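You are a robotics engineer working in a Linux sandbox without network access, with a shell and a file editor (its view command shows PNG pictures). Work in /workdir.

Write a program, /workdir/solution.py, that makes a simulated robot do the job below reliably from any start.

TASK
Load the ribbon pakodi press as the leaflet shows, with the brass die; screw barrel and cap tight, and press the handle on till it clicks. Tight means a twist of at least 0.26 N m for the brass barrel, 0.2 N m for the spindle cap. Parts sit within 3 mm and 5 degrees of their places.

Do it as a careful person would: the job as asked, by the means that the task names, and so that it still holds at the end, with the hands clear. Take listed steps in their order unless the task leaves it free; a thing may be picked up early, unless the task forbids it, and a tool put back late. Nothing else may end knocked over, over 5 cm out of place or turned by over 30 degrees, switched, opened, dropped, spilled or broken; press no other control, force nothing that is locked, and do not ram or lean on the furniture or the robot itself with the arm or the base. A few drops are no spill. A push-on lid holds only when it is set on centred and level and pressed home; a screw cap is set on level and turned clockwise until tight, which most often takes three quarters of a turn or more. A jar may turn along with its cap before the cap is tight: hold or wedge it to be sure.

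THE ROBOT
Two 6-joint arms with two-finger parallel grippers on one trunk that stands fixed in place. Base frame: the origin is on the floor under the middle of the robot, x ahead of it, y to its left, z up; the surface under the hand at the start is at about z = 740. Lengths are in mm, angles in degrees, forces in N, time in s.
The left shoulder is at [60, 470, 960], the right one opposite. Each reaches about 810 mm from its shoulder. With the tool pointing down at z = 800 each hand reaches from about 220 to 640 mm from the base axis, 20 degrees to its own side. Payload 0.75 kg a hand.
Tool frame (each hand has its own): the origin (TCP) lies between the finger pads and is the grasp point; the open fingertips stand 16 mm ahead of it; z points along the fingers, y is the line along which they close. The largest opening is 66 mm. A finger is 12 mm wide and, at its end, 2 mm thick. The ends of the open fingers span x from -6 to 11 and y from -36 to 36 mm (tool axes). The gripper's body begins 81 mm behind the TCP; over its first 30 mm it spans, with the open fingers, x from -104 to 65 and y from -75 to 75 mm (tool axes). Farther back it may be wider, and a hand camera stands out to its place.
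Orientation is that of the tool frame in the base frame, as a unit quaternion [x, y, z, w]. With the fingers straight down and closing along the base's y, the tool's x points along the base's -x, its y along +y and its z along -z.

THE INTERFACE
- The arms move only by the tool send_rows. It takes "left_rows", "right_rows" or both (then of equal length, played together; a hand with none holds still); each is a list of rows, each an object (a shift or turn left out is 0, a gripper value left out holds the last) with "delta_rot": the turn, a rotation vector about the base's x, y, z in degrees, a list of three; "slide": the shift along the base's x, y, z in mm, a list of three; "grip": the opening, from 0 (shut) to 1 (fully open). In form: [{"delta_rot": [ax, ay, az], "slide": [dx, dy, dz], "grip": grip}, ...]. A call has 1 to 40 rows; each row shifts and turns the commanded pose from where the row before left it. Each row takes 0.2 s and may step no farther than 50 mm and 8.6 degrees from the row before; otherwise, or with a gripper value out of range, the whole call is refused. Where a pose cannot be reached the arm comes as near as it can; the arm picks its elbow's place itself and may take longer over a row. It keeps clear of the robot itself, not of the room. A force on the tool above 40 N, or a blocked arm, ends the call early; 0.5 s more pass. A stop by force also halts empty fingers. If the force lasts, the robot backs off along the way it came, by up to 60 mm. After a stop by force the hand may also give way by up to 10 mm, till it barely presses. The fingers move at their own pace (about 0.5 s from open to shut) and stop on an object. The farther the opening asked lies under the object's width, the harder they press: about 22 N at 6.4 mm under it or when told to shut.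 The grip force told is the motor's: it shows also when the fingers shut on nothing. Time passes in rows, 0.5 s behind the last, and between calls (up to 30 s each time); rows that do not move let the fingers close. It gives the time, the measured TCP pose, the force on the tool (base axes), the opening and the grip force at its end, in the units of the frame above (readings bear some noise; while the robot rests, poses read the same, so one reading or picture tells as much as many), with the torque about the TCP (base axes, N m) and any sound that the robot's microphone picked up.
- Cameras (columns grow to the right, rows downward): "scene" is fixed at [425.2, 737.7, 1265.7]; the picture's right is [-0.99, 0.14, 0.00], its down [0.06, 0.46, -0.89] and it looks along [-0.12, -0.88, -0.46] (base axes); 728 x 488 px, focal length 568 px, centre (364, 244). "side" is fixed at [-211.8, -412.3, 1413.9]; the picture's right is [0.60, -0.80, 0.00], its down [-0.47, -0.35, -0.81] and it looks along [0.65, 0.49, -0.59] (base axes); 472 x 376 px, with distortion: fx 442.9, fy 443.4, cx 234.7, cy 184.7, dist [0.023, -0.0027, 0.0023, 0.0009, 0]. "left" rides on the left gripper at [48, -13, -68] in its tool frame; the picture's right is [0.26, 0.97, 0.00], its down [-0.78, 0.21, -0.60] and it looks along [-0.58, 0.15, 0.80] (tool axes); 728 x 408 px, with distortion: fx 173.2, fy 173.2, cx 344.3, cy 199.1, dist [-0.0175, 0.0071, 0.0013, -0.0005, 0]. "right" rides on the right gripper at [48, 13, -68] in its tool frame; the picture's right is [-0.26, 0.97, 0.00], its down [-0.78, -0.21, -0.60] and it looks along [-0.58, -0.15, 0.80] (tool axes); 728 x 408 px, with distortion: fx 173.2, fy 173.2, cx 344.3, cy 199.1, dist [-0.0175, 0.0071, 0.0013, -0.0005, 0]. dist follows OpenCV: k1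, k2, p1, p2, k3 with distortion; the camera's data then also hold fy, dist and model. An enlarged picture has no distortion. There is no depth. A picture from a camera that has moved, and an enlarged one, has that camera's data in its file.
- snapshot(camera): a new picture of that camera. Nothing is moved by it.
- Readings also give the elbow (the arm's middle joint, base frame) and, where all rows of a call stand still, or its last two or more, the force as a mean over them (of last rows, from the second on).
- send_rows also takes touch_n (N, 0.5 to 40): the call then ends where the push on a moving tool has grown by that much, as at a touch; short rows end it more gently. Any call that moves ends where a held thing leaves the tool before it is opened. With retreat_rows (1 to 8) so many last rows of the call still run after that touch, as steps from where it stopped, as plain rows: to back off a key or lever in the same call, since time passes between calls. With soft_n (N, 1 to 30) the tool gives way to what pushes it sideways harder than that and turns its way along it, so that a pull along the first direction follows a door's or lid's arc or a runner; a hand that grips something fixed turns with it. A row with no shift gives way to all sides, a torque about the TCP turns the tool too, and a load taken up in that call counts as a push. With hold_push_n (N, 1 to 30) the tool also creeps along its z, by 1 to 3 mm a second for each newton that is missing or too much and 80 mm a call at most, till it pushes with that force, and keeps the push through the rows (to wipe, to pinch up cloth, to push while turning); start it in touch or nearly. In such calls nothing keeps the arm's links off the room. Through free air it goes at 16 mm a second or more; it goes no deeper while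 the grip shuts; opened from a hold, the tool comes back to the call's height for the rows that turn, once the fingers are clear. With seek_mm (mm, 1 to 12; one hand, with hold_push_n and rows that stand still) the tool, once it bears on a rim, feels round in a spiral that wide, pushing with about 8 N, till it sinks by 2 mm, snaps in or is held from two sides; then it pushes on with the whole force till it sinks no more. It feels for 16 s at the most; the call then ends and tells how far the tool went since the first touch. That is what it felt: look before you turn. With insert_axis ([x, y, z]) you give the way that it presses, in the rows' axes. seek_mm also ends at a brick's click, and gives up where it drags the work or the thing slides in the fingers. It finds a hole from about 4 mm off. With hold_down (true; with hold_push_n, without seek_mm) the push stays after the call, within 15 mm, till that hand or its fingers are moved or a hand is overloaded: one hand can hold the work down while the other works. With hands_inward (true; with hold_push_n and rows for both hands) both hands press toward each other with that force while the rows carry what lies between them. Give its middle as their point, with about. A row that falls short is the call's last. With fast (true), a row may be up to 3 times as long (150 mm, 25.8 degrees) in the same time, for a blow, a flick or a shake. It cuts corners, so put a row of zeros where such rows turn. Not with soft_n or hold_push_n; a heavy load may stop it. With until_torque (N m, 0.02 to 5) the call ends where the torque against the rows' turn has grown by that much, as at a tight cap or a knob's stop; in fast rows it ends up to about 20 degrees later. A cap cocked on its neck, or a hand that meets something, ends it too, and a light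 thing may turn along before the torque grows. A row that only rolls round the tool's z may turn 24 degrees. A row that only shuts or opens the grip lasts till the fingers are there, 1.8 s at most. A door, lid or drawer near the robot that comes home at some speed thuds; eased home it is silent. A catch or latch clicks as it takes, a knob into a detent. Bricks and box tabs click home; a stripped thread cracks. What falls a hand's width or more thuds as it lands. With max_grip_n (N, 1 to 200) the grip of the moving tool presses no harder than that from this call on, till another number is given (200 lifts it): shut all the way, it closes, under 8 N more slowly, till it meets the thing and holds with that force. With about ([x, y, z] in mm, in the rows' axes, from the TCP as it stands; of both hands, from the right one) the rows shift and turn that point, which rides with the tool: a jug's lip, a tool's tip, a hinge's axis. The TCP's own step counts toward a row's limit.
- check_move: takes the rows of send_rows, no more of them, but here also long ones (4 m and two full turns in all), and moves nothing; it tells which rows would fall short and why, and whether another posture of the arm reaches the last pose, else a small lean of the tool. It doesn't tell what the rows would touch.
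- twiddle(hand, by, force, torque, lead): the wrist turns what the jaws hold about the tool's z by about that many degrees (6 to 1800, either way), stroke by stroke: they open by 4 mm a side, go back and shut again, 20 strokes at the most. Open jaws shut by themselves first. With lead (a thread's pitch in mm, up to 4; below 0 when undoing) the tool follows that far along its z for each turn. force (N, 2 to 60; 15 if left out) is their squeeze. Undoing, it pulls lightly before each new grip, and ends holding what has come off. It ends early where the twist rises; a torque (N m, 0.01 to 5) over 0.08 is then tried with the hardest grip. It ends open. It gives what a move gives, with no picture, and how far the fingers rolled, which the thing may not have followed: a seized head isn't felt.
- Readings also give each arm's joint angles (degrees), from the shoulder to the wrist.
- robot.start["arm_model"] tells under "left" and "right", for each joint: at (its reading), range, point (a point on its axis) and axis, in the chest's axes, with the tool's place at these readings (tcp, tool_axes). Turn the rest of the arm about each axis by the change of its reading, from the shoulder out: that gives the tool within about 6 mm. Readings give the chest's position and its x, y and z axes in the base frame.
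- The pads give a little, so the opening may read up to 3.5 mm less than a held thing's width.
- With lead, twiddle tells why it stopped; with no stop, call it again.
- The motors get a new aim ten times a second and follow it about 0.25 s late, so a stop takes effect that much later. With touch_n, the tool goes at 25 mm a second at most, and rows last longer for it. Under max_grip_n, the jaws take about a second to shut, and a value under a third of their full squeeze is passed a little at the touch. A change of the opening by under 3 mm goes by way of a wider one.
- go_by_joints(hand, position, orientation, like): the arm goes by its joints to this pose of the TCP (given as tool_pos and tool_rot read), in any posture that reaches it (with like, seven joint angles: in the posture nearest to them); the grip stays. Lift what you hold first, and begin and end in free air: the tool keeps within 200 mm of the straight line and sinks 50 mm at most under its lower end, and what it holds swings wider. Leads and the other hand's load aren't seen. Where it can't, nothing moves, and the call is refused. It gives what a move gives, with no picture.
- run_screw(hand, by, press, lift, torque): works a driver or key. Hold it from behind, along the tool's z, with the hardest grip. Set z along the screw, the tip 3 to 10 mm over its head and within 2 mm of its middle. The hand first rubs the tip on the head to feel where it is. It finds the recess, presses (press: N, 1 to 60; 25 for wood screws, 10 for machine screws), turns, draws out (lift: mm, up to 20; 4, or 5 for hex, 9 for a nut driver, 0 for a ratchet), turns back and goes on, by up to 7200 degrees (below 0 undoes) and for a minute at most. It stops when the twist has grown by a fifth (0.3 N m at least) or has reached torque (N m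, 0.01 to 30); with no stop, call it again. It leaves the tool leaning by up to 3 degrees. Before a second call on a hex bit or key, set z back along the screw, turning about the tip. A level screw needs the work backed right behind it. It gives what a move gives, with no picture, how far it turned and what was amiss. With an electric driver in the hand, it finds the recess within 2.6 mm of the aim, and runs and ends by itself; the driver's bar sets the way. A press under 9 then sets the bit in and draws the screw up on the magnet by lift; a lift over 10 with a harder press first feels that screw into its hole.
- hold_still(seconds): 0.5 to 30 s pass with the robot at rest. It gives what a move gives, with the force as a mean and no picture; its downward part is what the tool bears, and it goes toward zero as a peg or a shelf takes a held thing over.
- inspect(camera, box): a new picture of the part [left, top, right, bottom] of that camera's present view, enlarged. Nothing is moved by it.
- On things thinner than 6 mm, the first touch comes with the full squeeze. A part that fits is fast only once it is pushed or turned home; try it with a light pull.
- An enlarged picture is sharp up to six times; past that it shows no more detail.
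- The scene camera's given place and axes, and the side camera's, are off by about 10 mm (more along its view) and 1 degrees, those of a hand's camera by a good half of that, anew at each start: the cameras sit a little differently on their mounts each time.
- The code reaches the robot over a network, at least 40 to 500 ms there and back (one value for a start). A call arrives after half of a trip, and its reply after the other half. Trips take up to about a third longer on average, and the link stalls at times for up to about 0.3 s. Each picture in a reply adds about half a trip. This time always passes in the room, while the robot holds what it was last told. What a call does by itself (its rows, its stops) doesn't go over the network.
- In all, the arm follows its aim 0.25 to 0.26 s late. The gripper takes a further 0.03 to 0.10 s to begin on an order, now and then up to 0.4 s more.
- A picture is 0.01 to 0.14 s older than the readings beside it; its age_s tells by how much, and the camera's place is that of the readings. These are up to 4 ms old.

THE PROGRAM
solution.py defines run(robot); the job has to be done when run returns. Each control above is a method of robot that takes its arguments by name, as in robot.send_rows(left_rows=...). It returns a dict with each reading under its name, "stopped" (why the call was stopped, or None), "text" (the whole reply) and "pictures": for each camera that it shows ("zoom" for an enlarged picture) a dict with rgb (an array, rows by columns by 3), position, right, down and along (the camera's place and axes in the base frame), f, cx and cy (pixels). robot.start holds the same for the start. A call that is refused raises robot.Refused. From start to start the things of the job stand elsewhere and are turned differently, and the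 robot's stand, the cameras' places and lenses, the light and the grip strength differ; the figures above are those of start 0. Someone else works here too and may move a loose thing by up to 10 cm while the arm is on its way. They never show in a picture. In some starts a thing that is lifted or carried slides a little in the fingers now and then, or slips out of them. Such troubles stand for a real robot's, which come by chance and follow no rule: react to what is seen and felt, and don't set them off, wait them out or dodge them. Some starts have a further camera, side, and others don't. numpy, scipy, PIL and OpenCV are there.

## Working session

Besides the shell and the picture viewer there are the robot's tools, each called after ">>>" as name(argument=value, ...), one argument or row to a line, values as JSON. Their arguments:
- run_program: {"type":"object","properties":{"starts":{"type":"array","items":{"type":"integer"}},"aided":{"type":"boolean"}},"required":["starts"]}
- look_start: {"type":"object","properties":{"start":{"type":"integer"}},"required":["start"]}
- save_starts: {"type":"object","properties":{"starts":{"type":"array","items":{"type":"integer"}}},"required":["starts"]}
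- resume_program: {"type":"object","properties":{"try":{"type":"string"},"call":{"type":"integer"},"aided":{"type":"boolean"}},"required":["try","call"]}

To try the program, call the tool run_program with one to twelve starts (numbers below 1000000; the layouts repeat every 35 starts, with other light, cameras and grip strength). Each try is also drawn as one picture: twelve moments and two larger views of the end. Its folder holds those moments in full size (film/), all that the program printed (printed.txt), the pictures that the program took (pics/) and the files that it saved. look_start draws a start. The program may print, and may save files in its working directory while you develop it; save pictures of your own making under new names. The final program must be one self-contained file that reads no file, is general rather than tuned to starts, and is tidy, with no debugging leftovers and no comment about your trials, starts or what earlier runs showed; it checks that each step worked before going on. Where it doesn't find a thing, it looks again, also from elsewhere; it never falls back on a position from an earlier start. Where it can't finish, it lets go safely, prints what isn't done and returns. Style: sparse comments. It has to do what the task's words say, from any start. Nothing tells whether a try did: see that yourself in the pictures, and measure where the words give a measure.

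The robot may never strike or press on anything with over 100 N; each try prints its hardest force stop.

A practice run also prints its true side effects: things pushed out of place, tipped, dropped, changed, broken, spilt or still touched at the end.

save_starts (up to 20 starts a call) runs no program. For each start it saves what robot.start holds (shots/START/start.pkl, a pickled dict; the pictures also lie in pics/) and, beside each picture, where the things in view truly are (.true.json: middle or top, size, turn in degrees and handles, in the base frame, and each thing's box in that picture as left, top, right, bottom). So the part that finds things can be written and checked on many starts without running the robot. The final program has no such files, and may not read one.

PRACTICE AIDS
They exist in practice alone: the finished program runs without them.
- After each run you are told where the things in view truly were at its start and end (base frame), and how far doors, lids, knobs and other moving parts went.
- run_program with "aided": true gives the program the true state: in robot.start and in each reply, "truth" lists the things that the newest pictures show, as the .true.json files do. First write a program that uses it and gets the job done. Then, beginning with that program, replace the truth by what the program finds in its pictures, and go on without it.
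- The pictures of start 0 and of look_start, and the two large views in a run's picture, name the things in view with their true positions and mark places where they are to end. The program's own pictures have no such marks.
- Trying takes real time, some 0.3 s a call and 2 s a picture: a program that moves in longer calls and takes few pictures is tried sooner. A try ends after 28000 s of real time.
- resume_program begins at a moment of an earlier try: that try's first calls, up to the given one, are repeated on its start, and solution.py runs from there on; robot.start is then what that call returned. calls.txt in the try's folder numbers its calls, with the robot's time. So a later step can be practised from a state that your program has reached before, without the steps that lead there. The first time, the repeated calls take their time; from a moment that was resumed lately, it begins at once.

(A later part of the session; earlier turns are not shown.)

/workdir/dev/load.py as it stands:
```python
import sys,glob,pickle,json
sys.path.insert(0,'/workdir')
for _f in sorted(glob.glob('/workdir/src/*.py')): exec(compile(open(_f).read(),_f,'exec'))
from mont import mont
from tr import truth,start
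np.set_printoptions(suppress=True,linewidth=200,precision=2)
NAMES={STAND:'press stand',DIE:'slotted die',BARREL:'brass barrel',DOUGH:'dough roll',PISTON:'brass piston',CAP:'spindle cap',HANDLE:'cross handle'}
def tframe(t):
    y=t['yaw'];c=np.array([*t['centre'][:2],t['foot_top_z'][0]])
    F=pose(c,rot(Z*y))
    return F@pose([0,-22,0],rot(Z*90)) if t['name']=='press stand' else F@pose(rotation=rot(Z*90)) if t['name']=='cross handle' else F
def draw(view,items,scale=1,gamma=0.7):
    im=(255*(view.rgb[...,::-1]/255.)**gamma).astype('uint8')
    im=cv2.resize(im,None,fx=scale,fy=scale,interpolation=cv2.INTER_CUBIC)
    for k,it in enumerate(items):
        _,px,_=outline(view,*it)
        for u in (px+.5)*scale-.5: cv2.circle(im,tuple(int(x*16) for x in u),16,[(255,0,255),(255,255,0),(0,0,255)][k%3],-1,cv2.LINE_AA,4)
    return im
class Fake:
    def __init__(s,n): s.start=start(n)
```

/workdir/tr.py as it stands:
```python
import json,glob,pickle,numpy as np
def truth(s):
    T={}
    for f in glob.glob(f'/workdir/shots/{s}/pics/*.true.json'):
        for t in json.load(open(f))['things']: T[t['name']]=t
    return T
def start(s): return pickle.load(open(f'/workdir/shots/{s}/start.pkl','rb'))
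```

>>> run_program(
  starts=[250,251,252,253,254,255,256,257,258,259,260,261],
)

```text
start 250: the program ran to its end; ended at 1022 s after 763 calls; force stops 0; side effects: none; picture: runs/035_start250/film.png
truly, at the start (base frame, mm): press stand middle [535.0, -21.0, 791.0], turned -103.0 degrees; slotted die middle [358.0, 276.0, 768.0], turned -85.0 degrees; dough roll middle [475.0, 145.0, 773.0], turned -52.0 degrees; brass piston middle [365.0, -144.0, 753.0], turned -45.0 degrees; brass barrel middle [336.0, -14.0, 785.0], turned 172.0 degrees; spindle cap middle [467.0, -292.0, 792.0], turned -33.0 degrees; cross handle middle [377.0, -297.0, 753.0], turned 84.0 degrees; sev die middle [367.0, 190.0, 768.0], turned -85.0 degrees; die rest middle [362.0, 233.0, 753.0], turned -85.0 degrees; steel saucer middle [520.0, 310.0, 746.0], turned -90.0 degrees
truly, at the end (base frame, mm): press stand middle [526.0, -112.0, 791.0], turned -94.0 degrees; slotted die middle [503.0, -110.0, 830.0], turned 26.0 degrees; dough roll middle [502.0, -111.0, 865.0], turned -25.0 degrees; brass piston middle [503.0, -110.0, 911.0], turned 62.0 degrees; brass barrel middle [504.0, -111.0, 877.0], turned 135.0 degrees; spindle cap middle [504.0, -111.0, 962.0], turned -56.0 degrees; cross handle middle [504.0, -111.0, 1013.0], turned 26.0 degrees; steel saucer middle [520.0, 310.0, 746.0], turned -90.0 degrees; die rest middle [363.0, 233.0, 753.0], turned -85.0 degrees; sev die middle [367.0, 190.0, 768.0], turned -85.0 degrees
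Fitting the brass die: the press is not where it was.
The press is loaded.

start 251: the program ran to its end; ended at 1265 s after 1004 calls; force stops 0; side effects: none; picture: runs/035_start251/film.png
truly, at the start (base frame, mm): press stand middle [492.0, -31.0, 791.0], turned 177.0 degrees; slotted die middle [387.0, 207.0, 768.0], turned -82.0 degrees; dough roll middle [298.0, 12.0, 773.0], turned 20.0 degrees; brass piston middle [525.0, -300.0, 753.0], turned -95.0 degrees; brass barrel middle [508.0, 109.0, 785.0], turned 93.0 degrees; spindle cap middle [515.0, -188.0, 792.0], turned 99.0 degrees; cross handle middle [352.0, -193.0, 753.0], turned -158.0 degrees; sev die middle [399.0, 122.0, 768.0], turned -82.0 degrees; die rest middle [393.0, 164.0, 753.0], turned -82.0 degrees; steel saucer middle [520.0, 260.0, 746.0], turned -90.0 degrees; leaflet middle [730.0, -36.0, 873.0], turned -90.0 degrees
truly, at the end (base frame, mm): press stand middle [490.0, -32.0, 791.0], turned 175.0 degrees; slotted die middle [492.0, -9.0, 830.0], turned -126.0 degrees; dough roll middle [494.0, -10.0, 865.0], turned 103.0 degrees; brass piston middle [492.0, -10.0, 911.0], turned -93.0 degrees; brass barrel middle [492.0, -10.0, 877.0], turned 67.0 degrees; spindle cap middle [492.0, -10.0, 962.0], turned 53.0 degrees; cross handle middle [492.0, -10.0, 1013.0], turned -123.0 degrees; steel saucer middle [520.0, 260.0, 746.0], turned -90.0 degrees; die rest middle [393.0, 164.0, 753.0], turned -82.0 degrees; sev die middle [399.0, 122.0, 768.0], turned -82.0 degrees
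Fitting the brass die: the left arm was stopped: stopped in row 7 (left hand): the held thing left the tool; the commanded pose is now the measured one.
Fitting the barrel: the barrel is not where it was.
Fitting the piston: the right arm was stopped: stopped in row 7 (right hand): the held thing left the tool; the commanded pose is now the measured one.
Fitting the handle: the right arm was stopped: stopped in row 7 (right hand): the held thing left the tool; the commanded pose is now the measured one.
The press is loaded.

start 252: the program ran to its end; ended at 768 s after 637 calls; force stops 0; side effects: none; picture: runs/035_start252/film.png
truly, at the start (base frame, mm): press stand middle [436.0, -91.0, 791.0], turned -98.0 degrees; slotted die middle [268.0, 177.0, 768.0], turned -99.0 degrees; dough roll middle [239.0, 301.0, 773.0], turned -23.0 degrees; brass piston middle [249.0, -282.0, 753.0], turned 80.0 degrees; brass barrel middle [456.0, 74.0, 785.0], turned 178.0 degrees; spindle cap middle [394.0, -312.0, 792.0], turned -126.0 degrees; cross handle middle [246.0, -194.0, 753.0], turned -14.0 degrees; sev die middle [255.0, 92.0, 768.0], turned -99.0 degrees; die rest middle [262.0, 134.0, 753.0], turned -99.0 degrees; steel saucer middle [420.0, 210.0, 746.0], turned -90.0 degrees; leaflet middle [695.0, -119.0, 873.0], turned -80.0 degrees
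truly, at the end (base frame, mm): press stand middle [434.0, -92.0, 791.0], turned -100.0 degrees; slotted die middle [412.0, -87.0, 830.0], turned 20.0 degrees; dough roll middle [412.0, -88.0, 865.0], turned 83.0 degrees; brass piston middle [412.0, -88.0, 911.0], turned 31.0 degrees; brass barrel middle [412.0, -88.0, 877.0], turned -160.0 degrees; spindle cap middle [412.0, -88.0, 962.0], turned -137.0 degrees; cross handle middle [412.0, -88.0, 1013.0], turned -161.0 degrees; steel saucer middle [420.0, 210.0, 746.0], turned -90.0 degrees; empty tin middle [560.0, 610.0, 763.0], turned -90.0 degrees
The press is loaded.

start 253: the program ran to its end; ended at 979 s after 826 calls; force stops 0; side effects: none; picture: runs/035_start253/film.png
truly, at the start (base frame, mm): press stand middle [562.0, -44.0, 791.0], turned 171.0 degrees; slotted die middle [415.0, 234.0, 768.0], turned -85.0 degrees; dough roll middle [597.0, 400.0, 773.0], turned 178.0 degrees; brass piston middle [645.0, -289.0, 753.0], turned 19.0 degrees; brass barrel middle [519.0, 113.0, 785.0], turned -55.0 degrees; spindle cap middle [502.0, -268.0, 792.0], turned -167.0 degrees; cross handle middle [392.0, -234.0, 753.0], turned -116.0 degrees; sev die middle [422.0, 148.0, 768.0], turned -85.0 degrees; die rest middle [418.0, 191.0, 753.0], turned -85.0 degrees; steel saucer middle [570.0, 310.0, 746.0], turned -90.0 degrees
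truly, at the end (base frame, mm): press stand middle [558.0, -41.0, 791.0], turned 166.0 degrees; slotted die middle [564.0, -20.0, 830.0], turned -134.0 degrees; dough roll middle [566.0, -19.0, 865.0], turned -158.0 degrees; brass piston middle [564.0, -19.0, 911.0], turned 10.0 degrees; brass barrel middle [563.0, -19.0, 877.0], turned -78.0 degrees; spindle cap middle [563.0, -19.0, 962.0], turned 139.0 degrees; cross handle middle [563.0, -19.0, 1013.0], turned 47.0 degrees; steel saucer middle [570.0, 310.0, 746.0], turned -90.0 degrees; die rest middle [418.0, 191.0, 753.0], turned -85.0 degrees; sev die middle [422.0, 148.0, 768.0], turned -85.0 degrees
The press is loaded.

start 254: the program ran to its end; ended at 1249 s after 953 calls; force stops 0; side effects: none; picture: runs/035_start254/film.png
truly, at the start (base frame, mm): press stand middle [483.0, 88.0, 791.0], turned 172.0 degrees; slotted die middle [301.0, 247.0, 768.0], turned -103.0 degrees; dough roll middle [514.0, 244.0, 773.0], turned -48.0 degrees; brass piston middle [263.0, 35.0, 753.0], turned 168.0 degrees; brass barrel middle [336.0, 14.0, 785.0], turned -94.0 degrees; spindle cap middle [530.0, -129.0, 792.0], turned 49.0 degrees; cross handle middle [332.0, -116.0, 753.0], turned -160.0 degrees; sev die middle [282.0, 164.0, 768.0], turned -103.0 degrees; die rest middle [292.0, 205.0, 753.0], turned -103.0 degrees; leaflet middle [711.0, 1.0, 873.0], turned -92.0 degrees; steel saucer middle [547.0, 306.0, 746.0], turned -66.0 degrees
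truly, at the end (base frame, mm): press stand middle [479.0, 91.0, 791.0], turned 171.0 degrees; slotted die middle [483.0, 112.0, 830.0], turned -69.0 degrees; dough roll middle [482.0, 113.0, 865.0], turned -45.0 degrees; brass piston middle [482.0, 113.0, 911.0], turned -86.0 degrees; brass barrel middle [483.0, 113.0, 877.0], turned 12.0 degrees; spindle cap middle [483.0, 113.0, 962.0], turned 33.0 degrees; cross handle middle [483.0, 113.0, 1013.0], turned -69.0 degrees; steel saucer middle [547.0, 306.0, 746.0], turned -66.0 degrees; die rest middle [292.0, 205.0, 753.0], turned -103.0 degrees; sev die middle [282.0, 164.0, 768.0], turned -103.0 degrees
Fitting the brass die: the left arm was stopped: stopped in row 7 (left hand): the held thing left the tool; the commanded pose is now the measured one.
The press is loaded.

start 255: the program ran to its end; ended at 807 s after 667 calls; force stops 0; side effects: none; picture: runs/035_start255/film.png
truly, at the start (base frame, mm): press stand middle [444.0, -91.0, 791.0], turned 4.0 degrees; slotted die middle [329.0, 293.0, 768.0], turned -95.0 degrees; dough roll middle [364.0, 424.0, 773.0], turned 82.0 degrees; brass piston middle [296.0, -30.0, 753.0], turned 149.0 degrees; brass barrel middle [366.0, 61.0, 785.0], turned -31.0 degrees; spindle cap middle [447.0, -312.0, 792.0], turned -123.0 degrees; cross handle middle [295.0, -290.0, 753.0], turned -41.0 degrees; sev die middle [322.0, 207.0, 768.0], turned -95.0 degrees; die rest middle [325.0, 250.0, 753.0], turned -95.0 degrees; steel saucer middle [470.0, 310.0, 746.0], turned -90.0 degrees
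truly, at the end (base frame, mm): press stand middle [444.0, -89.0, 791.0], turned 4.0 degrees; slotted die middle [444.0, -111.0, 830.0], turned 3.0 degrees; dough roll middle [446.0, -110.0, 865.0], turned 113.0 degrees; brass piston middle [445.0, -111.0, 911.0], turned 119.0 degrees; brass barrel middle [445.0, -111.0, 877.0], turned -84.0 degrees; spindle cap middle [445.0, -111.0, 962.0], turned -93.0 degrees; cross handle middle [445.0, -111.0, 1013.0], turned -176.0 degrees; steel saucer middle [470.0, 310.0, 746.0], turned -90.0 degrees; die rest middle [325.0, 250.0, 753.0], turned -95.0 degrees; sev die middle [322.0, 207.0, 768.0], turned -95.0 degrees
The press is loaded.

start 256: the program ran to its end; ended at 745 s after 657 calls; force stops 0; side effects: none; picture: runs/035_start256/film.png
truly, at the start (base frame, mm): press stand middle [428.0, -103.0, 791.0], turned -153.0 degrees; slotted die middle [339.0, 213.0, 768.0], turned -70.0 degrees; dough roll middle [622.0, 279.0, 773.0], turned 94.0 degrees; brass piston middle [344.0, -451.0, 753.0], turned -92.0 degrees; brass barrel middle [568.0, 82.0, 785.0], turned 32.0 degrees; spindle cap middle [309.0, -330.0, 792.0], turned 2.0 degrees; cross handle middle [474.0, -334.0, 753.0], turned 158.0 degrees; sev die middle [368.0, 132.0, 768.0], turned -70.0 degrees; die rest middle [353.0, 172.0, 753.0], turned -70.0 degrees; steel saucer middle [520.0, 210.0, 746.0], turned -90.0 degrees
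truly, at the end (base frame, mm): press stand middle [427.0, -103.0, 791.0], turned -154.0 degrees; slotted die middle [416.0, -83.0, 830.0], turned 26.0 degrees; dough roll middle [416.0, -83.0, 865.0], turned 8.0 degrees; brass piston middle [417.0, -83.0, 911.0], turned -70.0 degrees; brass barrel middle [417.0, -83.0, 877.0], turned -31.0 degrees; spindle cap middle [417.0, -83.0, 962.0], turned -108.0 degrees; cross handle middle [417.0, -83.0, 1013.0], turned -154.0 degrees; steel saucer middle [520.0, 210.0, 746.0], turned -90.0 degrees; die rest middle [353.0, 172.0, 753.0], turned -70.0 degrees; sev die middle [368.0, 132.0, 768.0], turned -70.0 degrees; empty tin middle [660.0, 610.0, 763.0], turned -90.0 degrees
The press is loaded.

start 257: the program ran to its end; ended at 1051 s after 957 calls; force stops 0; side effects: none; picture: runs/035_start257/film.png
truly, at the start (base frame, mm): press stand middle [501.0, -43.0, 791.0], turned -17.0 degrees; slotted die middle [367.0, 217.0, 768.0], turned -104.0 degrees; dough roll middle [493.0, 106.0, 773.0], turned 69.0 degrees; brass piston middle [632.0, -224.0, 753.0], turned 64.0 degrees; brass barrel middle [635.0, 402.0, 785.0], turned -79.0 degrees; spindle cap middle [488.0, -234.0, 792.0], turned -107.0 degrees; cross handle middle [372.0, -275.0, 753.0], turned 127.0 degrees; sev die middle [346.0, 134.0, 768.0], turned -104.0 degrees; die rest middle [356.0, 175.0, 753.0], turned -104.0 degrees; steel saucer middle [520.0, 310.0, 746.0], turned -90.0 degrees
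truly, at the end (base frame, mm): press stand middle [505.0, -39.0, 791.0], turned -22.0 degrees; slotted die middle [497.0, -58.0, 830.0], turned -21.0 degrees; dough roll middle [497.0, -58.0, 865.0], turned 89.0 degrees; brass piston middle [497.0, -59.0, 911.0], turned 107.0 degrees; brass barrel middle [497.0, -59.0, 877.0], turned -95.0 degrees; spindle cap middle [497.0, -59.0, 962.0], turned 35.0 degrees; cross handle middle [497.0, -59.0, 1013.0], turned 158.0 degrees; steel saucer middle [520.0, 310.0, 746.0], turned -90.0 degrees; die rest middle [356.0, 175.0, 753.0], turned -104.0 degrees; sev die middle [346.0, 134.0, 768.0], turned -104.0 degrees
Fitting the piston: the piston is not where it was.
Fitting the spindle cap: the right arm was stopped: stopped in row 8 (right hand): the held thing left the tool; the commanded pose is now the measured one.
The press is loaded.

start 258: the program ran to its end; ended at 1148 s after 1111 calls; force stops 0; side effects: none; picture: runs/035_start258/film.png
truly, at the start (base frame, mm): press stand middle [427.0, 31.0, 791.0], turned -150.0 degrees; slotted die middle [342.0, 371.0, 768.0], turned -100.0 degrees; dough roll middle [566.0, 279.0, 773.0], turned -152.0 degrees; brass piston middle [534.0, -225.0, 753.0], turned -88.0 degrees; brass barrel middle [460.0, 241.0, 785.0], turned 30.0 degrees; spindle cap middle [393.0, -292.0, 792.0], turned -117.0 degrees; cross handle middle [371.0, -179.0, 753.0], turned -142.0 degrees; sev die middle [328.0, 286.0, 768.0], turned -100.0 degrees; die rest middle [335.0, 328.0, 753.0], turned -100.0 degrees; steel saucer middle [470.0, 360.0, 746.0], turned -90.0 degrees
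truly, at the end (base frame, mm): press stand middle [427.0, 31.0, 791.0], turned -151.0 degrees; slotted die middle [416.0, 51.0, 830.0], turned 88.0 degrees; dough roll middle [414.0, 50.0, 865.0], turned 178.0 degrees; brass piston middle [416.0, 51.0, 911.0], turned -80.0 degrees; brass barrel middle [416.0, 50.0, 877.0], turned -14.0 degrees; spindle cap middle [416.0, 50.0, 962.0], turned 156.0 degrees; cross handle middle [416.0, 50.0, 1013.0], turned -90.0 degrees; sev die middle [328.0, 286.0, 768.0], turned -100.0 degrees; steel saucer middle [470.0, 360.0, 746.0], turned -90.0 degrees; die rest middle [335.0, 328.0, 753.0], turned -100.0 degrees
Fitting the spindle cap: the right arm was stopped: stopped in row 11 (right hand): the held thing left the tool; the commanded pose is now the measured one.
Fitting the spindle cap: the spindle cap is not where it was.
The press is loaded.

start 259: the program ran to its end; ended at 1454 s after 964 calls; force stops 0; side effects: none; picture: runs/035_start259/film.png
truly, at the start (base frame, mm): press stand middle [595.0, 1.0, 791.0], turned -82.0 degrees; slotted die middle [378.0, 252.0, 768.0], turned -83.0 degrees; dough roll middle [409.0, 340.0, 773.0], turned -57.0 degrees; brass piston middle [373.0, -16.0, 753.0], turned 161.0 degrees; brass barrel middle [514.0, 185.0, 785.0], turned 23.0 degrees; spindle cap middle [647.0, -212.0, 792.0], turned 175.0 degrees; cross handle middle [566.0, -334.0, 753.0], turned -126.0 degrees; sev die middle [388.0, 167.0, 768.0], turned -83.0 degrees; die rest middle [383.0, 209.0, 753.0], turned -83.0 degrees; steel saucer middle [570.0, 310.0, 746.0], turned -90.0 degrees
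truly, at the end (base frame, mm): press stand middle [587.0, -3.0, 791.0], turned -91.0 degrees; slotted die middle [566.0, -2.0, 830.0], turned -150.0 degrees; dough roll middle [566.0, -4.0, 865.0], turned -146.0 degrees; brass piston middle [566.0, -3.0, 911.0], turned -140.0 degrees; brass barrel middle [565.0, -3.0, 877.0], turned 35.0 degrees; spindle cap middle [565.0, -3.0, 962.0], turned -137.0 degrees; cross handle middle [565.0, -3.0, 1013.0], turned -152.0 degrees; die rest middle [383.0, 209.0, 753.0], turned -83.0 degrees; steel saucer middle [570.0, 310.0, 746.0], turned -90.0 degrees; sev die middle [388.0, 167.0, 768.0], turned -83.0 degrees
The press is loaded.

start 260: the program ran to its end; ended at 876 s after 666 calls; force stops 0; side effects: none; picture: runs/035_start260/film.png
truly, at the start (base frame, mm): press stand middle [331.0, 58.0, 791.0], turned -78.0 degrees; slotted die middle [282.0, 312.0, 768.0], turned -91.0 degrees; dough roll middle [450.0, 259.0, 773.0], turned 56.0 degrees; brass piston middle [517.0, -94.0, 753.0], turned -88.0 degrees; brass barrel middle [374.0, 255.0, 785.0], turned 85.0 degrees; spindle cap middle [325.0, -171.0, 792.0], turned 14.0 degrees; cross handle middle [343.0, -298.0, 753.0], turned -57.0 degrees; sev die middle [280.0, 226.0, 768.0], turned -91.0 degrees; die rest middle [281.0, 269.0, 753.0], turned -91.0 degrees; steel saucer middle [420.0, 360.0, 746.0], turned -90.0 degrees; leaflet middle [690.0, 40.0, 873.0], turned -99.0 degrees
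truly, at the end (base frame, mm): press stand middle [332.0, 58.0, 791.0], turned -79.0 degrees; slotted die middle [310.0, 54.0, 830.0], turned 41.0 degrees; dough roll middle [311.0, 54.0, 865.0], turned -108.0 degrees; brass piston middle [310.0, 53.0, 911.0], turned -140.0 degrees; brass barrel middle [310.0, 54.0, 877.0], turned 49.0 degrees; spindle cap middle [310.0, 54.0, 962.0], turned 50.0 degrees; cross handle middle [310.0, 54.0, 1013.0], turned -138.0 degrees; steel saucer middle [420.0, 360.0, 746.0], turned -90.0 degrees; die rest middle [281.0, 269.0, 753.0], turned -91.0 degrees; sev die middle [280.0, 226.0, 768.0], turned -91.0 degrees
The press is loaded.

start 261: the program ran to its end; ended at 812 s after 785 calls; force stops 0; side effects: none; picture: runs/035_start261/film.png
truly, at the start (base frame, mm): press stand middle [334.0, -140.0, 791.0], turned -122.0 degrees; slotted die middle [277.0, 234.0, 768.0], turned -92.0 degrees; dough roll middle [327.0, 325.0, 773.0], turned 30.0 degrees; brass piston middle [499.0, -414.0, 753.0], turned 16.0 degrees; brass barrel middle [365.0, 92.0, 785.0], turned -70.0 degrees; spindle cap middle [351.0, -317.0, 792.0], turned 99.0 degrees; cross handle middle [245.0, -368.0, 753.0], turned 21.0 degrees; sev die middle [273.0, 148.0, 768.0], turned -92.0 degrees; die rest middle [275.0, 191.0, 753.0], turned -92.0 degrees; steel saucer middle [420.0, 210.0, 746.0], turned -90.0 degrees
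truly, at the end (base frame, mm): press stand middle [334.0, -140.0, 791.0], turned -122.0 degrees; slotted die middle [332.0, 261.0, 747.0], turned 46.0 degrees; dough roll middle [327.0, 325.0, 773.0], turned 30.0 degrees; brass piston middle [499.0, -414.0, 753.0], turned 16.0 degrees; brass barrel middle [365.0, 92.0, 785.0], turned -70.0 degrees; spindle cap middle [351.0, -317.0, 792.0], turned 99.0 degrees; cross handle middle [245.0, -368.0, 753.0], turned 21.0 degrees; steel saucer middle [420.0, 210.0, 746.0], turned -90.0 degrees; empty tin middle [560.0, 610.0, 763.0], turned -90.0 degrees; die rest middle [275.0, 191.0, 753.0], turned -92.0 degrees; sev die middle [273.0, 148.0, 768.0], turned -92.0 degrees
Fitting the brass die: the fingers missed the brass die.
Fitting the brass die: the fingers missed the brass die.
Fitting the brass die: the fingers missed the brass die.
Fitting the brass die: the brass die is not where it was.
Fitting the brass die: the fingers missed the brass die.
Fitting the brass die: the fingers missed the brass die.
Gave up: the brass die could not be fitted.
Not fitted: brass die, barrel, dough roll, piston, spindle cap, handle.
```

View /workdir/runs/035_start261/film.png

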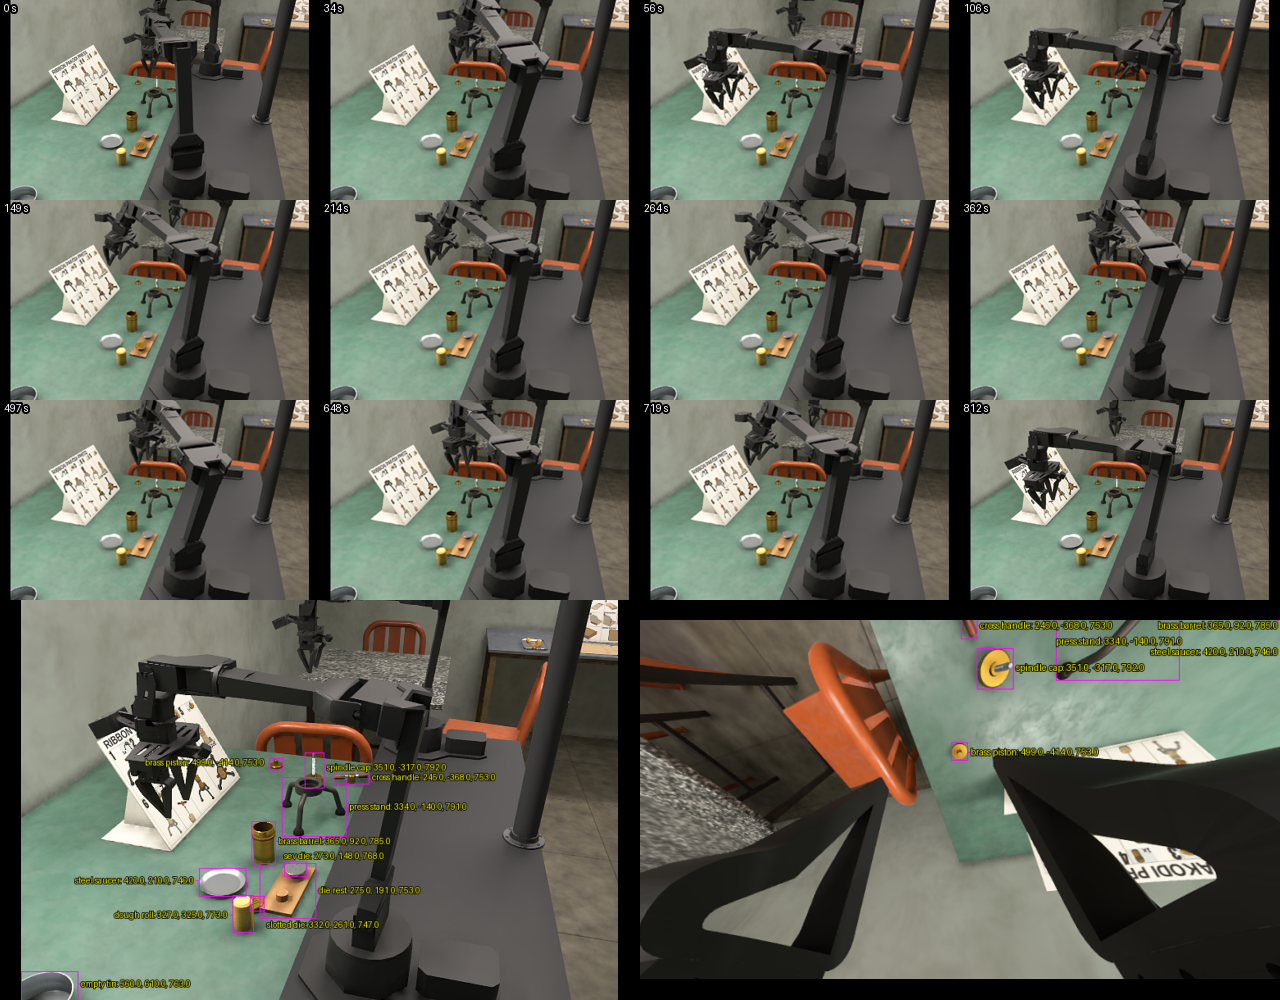

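```bash
cd /workdir; ls runs/035_start261 runs/035_start261/film; ls runs/035_start261/pics | wc -l; head -c 1500 runs/035_start261/calls.txt; echo; cat dev/sol_dev.py; cat dev/lg.sh; cat mont.py
```

```text
runs/035_start261:
calls.txt
film
film.png
pics
printed.txt
solution.py

runs/035_start261/film:
00_0s.png
01_34s.png
02_56s.png
03_106s.png
04_149s.png
05_214s.png
06_264s.png
07_362s.png
08_497s.png
09_648s.png
10_719s.png
11_812s.png
1182
1 1.3 s send_rows
2 2.8 s send_rows
3 6.2 s send_rows
4 7.4 s send_rows
5 10.0 s send_rows
6 11.3 s send_rows
7 12.7 s send_rows
8 13.0 s inspect
9 14.6 s send_rows
10 14.9 s inspect
11 16.5 s send_rows
12 16.8 s inspect
13 19.0 s send_rows
14 19.4 s inspect
15 20.9 s send_rows
16 21.2 s inspect
17 22.9 s send_rows
18 23.2 s inspect
19 26.1 s send_rows
20 28.8 s send_rows
21 29.1 s snapshot
22 29.6 s inspect
23 30.8 s inspect
24 31.4 s inspect
25 32.1 s inspect
26 32.7 s inspect
27 33.3 s inspect
28 33.9 s inspect
29 34.8 s inspect
30 35.4 s inspect
31 36.0 s inspect
32 36.7 s inspect
33 37.3 s inspect
34 37.9 s inspect
35 38.5 s inspect
36 39.0 s inspect
37 39.6 s inspect
38 40.1 s inspect
39 40.8 s inspect
40 41.4 s inspect
41 42.0 s inspect
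42 42.5 s inspect
43 43.1 s snapshot
44 45.3 s send_rows
45 47.3 s send_rows
46 47.6 s snapshot
47 48.1 s snapshot
48 50.8 s send_rows
49 52.0 s send_rows
50 54.6 s send_rows
51 55.8 s send_rows
52 60.7 s send_rows
53 61.0 s inspect
54 66.9 s send_rows
55 67.2 s inspect
56 70.8 s send_rows
57 71.1 s inspect
58 75.9 s send_rows
59 76.2 s inspect
60 81.9 s send_rows
61 83.1 s send_rows
62 86.4 s send_rows
63 86.7 s inspect
64 94.1 s send_rows
65 94.4 s inspect
66 98.6 s send_rows
67 98.9 s inspect
68 105.7 s send_rows
69 106.0 s inspect
70 111.3 s send_rows
71 112.6 s send_rows
72 115.8 s send_rows
73 118.4 s send_rows
74 118.7 s snapshot
75 119.2 s inspect
76 120.1 s inspect
77 121.7 s inspect
78 122.8 s inspect
79 123.8 s inspect
80 124
exec(open('/workdir/dev/load.py').read()); exec(open('/workdir/dev/tap.py').read())
_run=run
def run(robot):
    try: _run(Tap(robot))
    finally: dump()
#!/bin/bash
# usage: lg.sh run from to
awk -v a=$2 -v b=$3 '$1>=a && $1<=b' /workdir/runs/$1/log.txt | sed -E "s/\{'max_grip_n': 200\}//; s/ \| stopped.*//" | cut -c1-${4:-170}
import sys,cv2,numpy as np
def mont(files,out,cols=2,w=728):
    ims=[cv2.imread(f) if isinstance(f,str) else f for f in files]
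    ims=[cv2.resize(i,(w,int(round(i.shape[0]*w/i.shape[1]))),interpolation=cv2.INTER_AREA if w<i.shape[1] else cv2.INTER_CUBIC) for i in ims]
    h=max(i.shape[0] for i in ims)
    rows=(len(ims)+cols-1)//cols
    M=np.zeros((rows*h,cols*w,3),np.uint8)
    for k,i in enumerate(ims):
        i=i.copy()
        if isinstance(files[k],str): cv2.putText(i,'/'.join(files[k].split('/')[-3::2])[-30:],(3,12),0,0.4,(0,255,255),1)
        M[k//cols*h:k//cols*h+i.shape[0],k%cols*w:k%cols*w+w]=i
    cv2.imwrite(out,M)
if __name__=='__main__':
    mont(sys.argv[4:],sys.argv[1],int(sys.argv[2]),int(sys.argv[3]))
```

```bash
cd /workdir; ls runs/035_start261/pics | grep png | sed -n 90,260p | tr '\n' ' '; echo; sed -n 100,200p runs/035_start261/calls.txt | tr '\n' ';'
```

```text
144_zoom.png 145_right.png 146_zoom.png 147_zoom.png 149_zoom.png 158_zoom.png 160_zoom.png 164_zoom.png 174_left.png 175_zoom.png 176_zoom.png 177_zoom.png 178_zoom.png 179_zoom.png 181_zoom.png 182_zoom.png 183_zoom.png 184_zoom.png 185_zoom.png 186_zoom.png 187_zoom.png 188_zoom.png 189_zoom.png 190_zoom.png 191_zoom.png 192_right.png 196_left.png 197_right.png 205_left.png 206_zoom.png 207_zoom.png 208_zoom.png 209_zoom.png 210_zoom.png 211_zoom.png 212_zoom.png 213_zoom.png 214_zoom.png 215_zoom.png 217_zoom.png 218_zoom.png 219_zoom.png 220_zoom.png 221_zoom.png 222_zoom.png 223_zoom.png 224_zoom.png 225_zoom.png 226_zoom.png 227_right.png 228_zoom.png 229_zoom.png 230_zoom.png 231_zoom.png 232_zoom.png 233_zoom.png 235_zoom.png 236_zoom.png 237_zoom.png 238_zoom.png 239_zoom.png 240_zoom.png 241_zoom.png 242_zoom.png 243_zoom.png 244_zoom.png 247_left.png 248_zoom.png 249_zoom.png 250_zoom.png 252_zoom.png 253_zoom.png 254_zoom.png 255_zoom.png 256_zoom.png 257_right.png 258_zoom.png 259_zoom.png 260_zoom.png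 263_left.png 264_zoom.png 265_zoom.png 266_zoom.png 267_zoom.png 268_zoom.png 269_zoom.png 270_zoom.png 271_zoom.png 272_zoom.png 274_zoom.png 275_zoom.png 276_zoom.png 277_zoom.png 278_zoom.png 279_zoom.png 280_zoom.png 281_zoom.png 282_zoom.png 283_zoom.png 284_zoom.png 285_zoom.png 286_zoom.png 287_zoom.png 288_zoom.png 289_zoom.png 290_zoom.png 291_zoom.png 292_zoom.png 293_zoom.png 294_zoom.png 295_zoom.png 296_zoom.png 297_zoom.png 298_zoom.png 299_zoom.png 300_zoom.png 301_zoom.png 302_zoom.png 304_zoom.png 305_right.png 314_zoom.png 316_zoom.png 319_zoom.png 329_left.png 330_zoom.png 331_zoom.png 332_zoom.png 333_zoom.png 334_zoom.png 335_zoom.png 336_zoom.png 337_zoom.png 338_zoom.png 339_zoom.png 340_zoom.png 341_zoom.png 342_zoom.png 343_zoom.png 344_zoom.png 345_zoom.png 346_right.png 350_left.png 351_right.png 359_left.png 360_zoom.png 361_zoom.png 362_zoom.png 363_zoom.png 364_zoom.png 365_zoom.png 366_zoom.png 367_zoom.png 368_zoom.png 369_zoom.png 370_zoom.png 371_zoom.png 372_zoom.png 373_zoom.png 374_zoom.png 375_zoom.png 376_zoom.png 377_zoom.png 378_right.png 379_zoom.png 380_zoom.png 381_zoom.png 383_zoom.png 384_zoom.png 385_zoom.png 386_zoom.png 387_zoom.png 
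100 139.7 s inspect;101 140.6 s inspect;102 141.1 s inspect;103 141.8 s inspect;104 142.4 s inspect;105 143.1 s inspect;106 143.8 s inspect;107 144.4 s inspect;108 145.0 s inspect;109 145.8 s inspect;110 146.4 s inspect;111 147.0 s inspect;112 149.3 s send_rows;113 151.4 s send_rows;114 151.7 s snapshot;115 152.2 s inspect;116 152.7 s inspect;117 153.2 s inspect;118 153.7 s inspect;119 154.2 s inspect;120 154.7 s inspect;121 155.2 s inspect;122 155.7 s inspect;123 156.2 s snapshot;124 156.7 s inspect;125 157.2 s inspect;126 157.8 s inspect;127 160.4 s send_rows;128 161.6 s send_rows;129 164.0 s send_rows;130 165.2 s send_rows;131 166.7 s send_rows;132 171.9 s send_rows;133 173.2 s send_rows;134 173.5 s inspect;135 174.9 s send_rows;136 175.2 s inspect;137 177.1 s send_rows;138 178.3 s send_rows;139 178.6 s inspect;140 180.5 s send_rows;141 181.5 s send_rows;142 183.1 s send_rows;143 185.0 s send_rows;144 192.2 s send_rows;145 193.4 s send_rows;146 196.1 s send_rows;147 198.7 s send_rows;148 199.0 s snapshot;149 199.6 s inspect;150 200.6 s inspect;151 201.2 s inspect;152 201.8 s inspect;153 202.5 s inspect;154 203.3 s inspect;155 203.8 s inspect;156 204.3 s inspect;157 205.4 s inspect;158 205.9 s inspect;159 206.5 s inspect;160 207.0 s inspect;161 207.6 s inspect;162 208.2 s inspect;163 208.7 s inspect;164 209.2 s inspect;165 209.8 s snapshot;166 212.0 s send_rows;167 214.1 s send_rows;168 214.4 s snapshot;169 214.9 s snapshot;170 217.7 s send_rows;171 218.9 s send_rows;172 221.5 s send_rows;173 222.8 s send_rows;174 225.4 s send_rows;175 228.0 s send_rows;176 228.3 s snapshot;177 228.9 s inspect;178 229.7 s inspect;179 231.2 s inspect;180 232.4 s inspect;181 233.2 s inspect;182 234.7 s inspect;183 235.8 s inspect;184 236.4 s inspect;185 237.1 s inspect;186 238.1 s inspect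;187 238.8 s inspect;188 239.4 s inspect;189 240.0 s inspect;190 240.8 s inspect;191 241.5 s inspect;192 242.2 s inspect;193 242.8 s inspect;194 243.4 s inspect;195 244.0 s inspect;196 244.8 s inspect;197 245.5 s snapshot;198 246.1 s inspect;199 247.3 s inspect;200 248.6 s inspect;
```

```bash
cd /workdir; P=runs/035_start261/pics; python3 mont.py /tmp/m1.png 2 728 $P/158_zoom.png $P/160_zoom.png $P/164_zoom.png $P/174_left.png $P/314_zoom.png $P/316_zoom.png $P/319_zoom.png $P/329_left.png; cat dev/tap.py; cat dev/load.py; cat dev/sol_res.py
```

```text
# exec'd after the sources: logs calls and fits
import os,time,pickle
_TR={};_LOG=open('log.txt','a');_FITS=[];_CALLS=[];_N=[0];_T0=time.process_time()
np.set_printoptions(suppress=True,linewidth=220,precision=2)
def log(*a): print(_N[0],*a,file=_LOG,flush=True)
def r1(v,n=1): return ' '.join('%.*f'%(n,x) for x in np.ravel(v))
class Tap:
    def __init__(s,robot): s.r=robot;s.start=robot.start;s.Refused=robot.Refused
    def __getattr__(s,name):
        def call(**k):
            _N[0]+=1
            rep=getattr(s.r,name)(**k)
            _CALLS.append((_N[0],name,k,{a:b for a,b in rep.items() if a!='pictures'}))
            for p in rep.get('pictures',{}).values(): p['n']=_N[0]
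            for t in rep.get('truth') or []:
                if norm(np.subtract(_TR.setdefault(t['name'],t)['centre'],t['centre']))>8 and not any(rep.get(h+'_gripper_force',0)>2 for h in HANDS) and t['centre'][2]<800: log('## TRUE',t['name'],t['centre'],t.get('foot_top_z'));_TR[t['name']]=t
            extra=[l for l in rep['text'].split('\n') if not l.startswith(('left_','right_','clock','chest','stops so far','left joints allow','right joints allow'))]
            if name not in('snapshot','inspect') and extra: log('TEXT',rep['stopped'],'|',' / '.join(extra)[:400])
            return rep
        return call
def _draw(view,items):
    im=(255*(view.rgb[...,::-1]/255.)**.7).astype('uint8').copy()
    for k,it in enumerate(items):
        for u in outline(view,*it)[1]: cv2.circle(im,tuple(int(x*16) for x in u),18,[(255,0,255),(255,255,0)][k],-1,cv2.LINE_AA,4)
    return im
_vi=View.__init__
def _view_init(s,p,f): _vi(s,p,f);s.n=p.get('n',0)
View.__init__=_view_init
_fit=fit
def _nm(shape): return next((p.name for p in (STAND,*ORDER) if p.shape is shape),type(shape).__name__)
def fit(view,shape,guess,spread,tilt,screens=(),**k):
    F,sc=_fit(view,shape,guess,spread,tilt,screens,**k)
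    os.makedirs('ov',exist_ok=True)
    im=_draw(view,[(shape,F,screens)]);cv2.putText(im,'%d %s %.2f'%(view.n,_nm(shape),sc),(5,25),0,.9,(0,255,255),2)
    cv2.imwrite('ov/%03d.jpg'%view.n,im,[1,80])
    log('fit',_nm(shape),'%.2f'%sc,'at',r1(F[:3,3]),'d',r1((F-guess)[:3,3]),'tilt',r1(swing(Z,F[:3,2])[:2]),'yaw',r1(heading(F[:3,0])))
    _FITS.append(dict(n=view.n,cam=view.frame,name=_nm(shape),guess=guess,spread=spread,tilt=tilt,F=F,score=sc,screens=[(_nm(a),getattr(a,'width',0),b) for a,b in screens]))
    return F,sc
_send=Arm.send
def _send2(s,rows,**k):
    cmd,goal=s.command,s.goal
    ok=_send(s,rows,**k);r=s.reply;h=s.hand
    log(h[0],'t%.0f'%r['clock'],'n%d'%len(rows),'p',r1(s.tool[:3,3]),'az',r1(heading(s.tool[:3,1])-90),'err',r1((s.tool-goal)[:3,3]),'/',r1(rotvec(s.tool@inv(goal))),'F',r1(r[h+'_wrist_force'],0),'M',r1(r[h+'_moment'],2),'w',s.width,r[h+'_gripper_force'],k or '')
    return ok
Arm.send=_send2
def dump(**k): pickle.dump(dict(surv=_SURV,fits=_FITS,calls=_CALLS,**k),open('log.pkl','wb'));log('cpu %.0f'%(time.process_time()-_T0))

import copyreg
_P={p.name:p for p in (STAND,*ORDER)}
class _Pk(pickle.Pickler):
    def persistent_id(s,o):
        if isinstance(o,Part): return ('part',o.name)
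        if isinstance(o,Tap): return ('robot',)
        if isinstance(o,Arm): return ('arm',o.hand)
        if isinstance(o,(Linkage,Hold)): return (type(o).__name__,o.__dict__)
def ckpt(job): _Pk(open('state_%d.pkl'%_N[0],'wb')).dump((job.__dict__,[a.__dict__ for a in job.arms]))
def restore(robot,f):
    arms={h:Arm.__new__(Arm) for h in HANDS}
    class U(pickle.Unpickler):
        def persistent_load(s,i):
            if i[0] in('Linkage','Hold'):
                o=object.__new__(globals()[i[0]]);o.__dict__.update(i[1]);return o
            return _P[i[1]] if i[0]=='part' else arms[i[1]] if i[0]=='arm' else robot
    st,ds=U(open(f,'rb')).load();job=Job.__new__(Job);job.__dict__.update(st)
    for d in ds: arms[d['hand']].__dict__.update(d)
    _N[0]=int(f.split('_')[-1][:-4]);return job
def _short(x):
    if isinstance(x,Part): return x.name
    if isinstance(x,Hold): return '<%s lean %.0f side %.0f cam %+.1f az %d w %d cost %.2f>'%(x.arm.hand,x.lean,np.degrees(np.arcsin(x.tool[2,1])),x.tool[2,0],azimuth_of(x.tool),x.width,x.cost)
    if isinstance(x,(list,tuple,dict)): return '['+' '.join(map(_short,x))+']'
    if isinstance(x,np.ndarray): return '('+(r1(x[:3,3])+' t%.0f y%.0f'%(tilt_of(x),azimuth_of(x)) if x.ndim==2 else r1(x))+')'
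    return '%.2f'%x if isinstance(x,float) else str(x)
def _trace(cls,name,after=lambda s:''):
    f=getattr(cls,name,None)
    def g(s,*a,**k):
        if name=='fit_part': ckpt(s)
        try: r=f(s,*a,**k)
        except Trouble as e:
            if not getattr(e,'told',0): log('## TROUBLE in',name,e)
            e.told=1;raise
        log('##',name,_short(a),'->',_short(r),after(s));return r
    if f: setattr(cls,name,g)
for _n in 'fit_part direct_way way_round stroke set_down put_away pick insert screw press_on recover find_on_press'.split(): _trace(Job,_n)
_trace(Job,'survey',lambda s:{p.name[-5:]:r1(F[:3,3],0)+(' t%.0f'%tilt_of(F))*int(tilt_of(F)>1) for p,F in s.places.items()})
_trace(Job,'calibrate',lambda s:[r1(a.offsets) for a in s.arms])
_trace(Job,'follow_press',lambda s:'yaw %.0f'%heading(s.places[STAND][:3,0]))
_trace(Arm,'find_mount')
_SURV=[]
_identify=identify
def identify(view,part,shape,way,spot,screens,doubt):
    r=_identify(view,part,shape,way,spot,screens,doubt)
    if not _SURV or _SURV[-1]['n']!=view.n: _SURV.append(dict(n=view.n,cam=view.frame,spots={},width=screens[-1][0].width,tool=screens[-1][1],doubt=doubt,res={}))
    _SURV[-1]['res'].setdefault(_nm(shape),[]).extend(r);_SURV[-1]['spots'][tuple(spot)]=1
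    for sc,F in sorted(r,key=lambda x:-x[0])[:1]:
        if sc>.3: log('seen',_nm(shape),'%.2f'%sc,r1(apply(F,shape.middle)),'tilt',r1(tilt_of(F)),'yaw',r1(azimuth_of(F)))
    return r
import sys,glob,pickle,json
sys.path.insert(0,'/workdir')
for _f in sorted(glob.glob('/workdir/src/*.py')): exec(compile(open(_f).read(),_f,'exec'))
from mont import mont
from tr import truth,start
np.set_printoptions(suppress=True,linewidth=200,precision=2)
NAMES={STAND:'press stand',DIE:'slotted die',BARREL:'brass barrel',DOUGH:'dough roll',PISTON:'brass piston',CAP:'spindle cap',HANDLE:'cross handle'}
def tframe(t):
    y=t['yaw'];c=np.array([*t['centre'][:2],t['foot_top_z'][0]])
    F=pose(c,rot(Z*y))
    return F@pose([0,-22,0],rot(Z*90)) if t['name']=='press stand' else F@pose(rotation=rot(Z*90)) if t['name']=='cross handle' else F
def draw(view,items,scale=1,gamma=0.7):
    im=(255*(view.rgb[...,::-1]/255.)**gamma).astype('uint8')
    im=cv2.resize(im,None,fx=scale,fy=scale,interpolation=cv2.INTER_CUBIC)
    for k,it in enumerate(items):
        _,px,_=outline(view,*it)
        for u in (px+.5)*scale-.5: cv2.circle(im,tuple(int(x*16) for x in u),16,[(255,0,255),(255,255,0),(0,0,255)][k%3],-1,cv2.LINE_AA,4)
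    return im
class Fake:
    def __init__(s,n): s.start=start(n)
exec(open('/workdir/dev/load.py').read()); exec(open('/workdir/dev/tap.py').read())
def run(robot):
    job=restore(Tap(robot),'/workdir/runs/RUN/state_CK.pkl');_N[0]=CALL
    for a in job.arms: a.read(robot.start);a.lead=np.zeros(6);a.goal=a.tool;a.command=a.aim(a.joints)
    try:
        part=job.part=ORDER[len(job.fitted)];job.entered=False;job.recover()
        for p in ORDER[len(job.fitted):][:COUNT]: job.fit_part(p)
    except Trouble as e: print(e)
    finally: dump()
```

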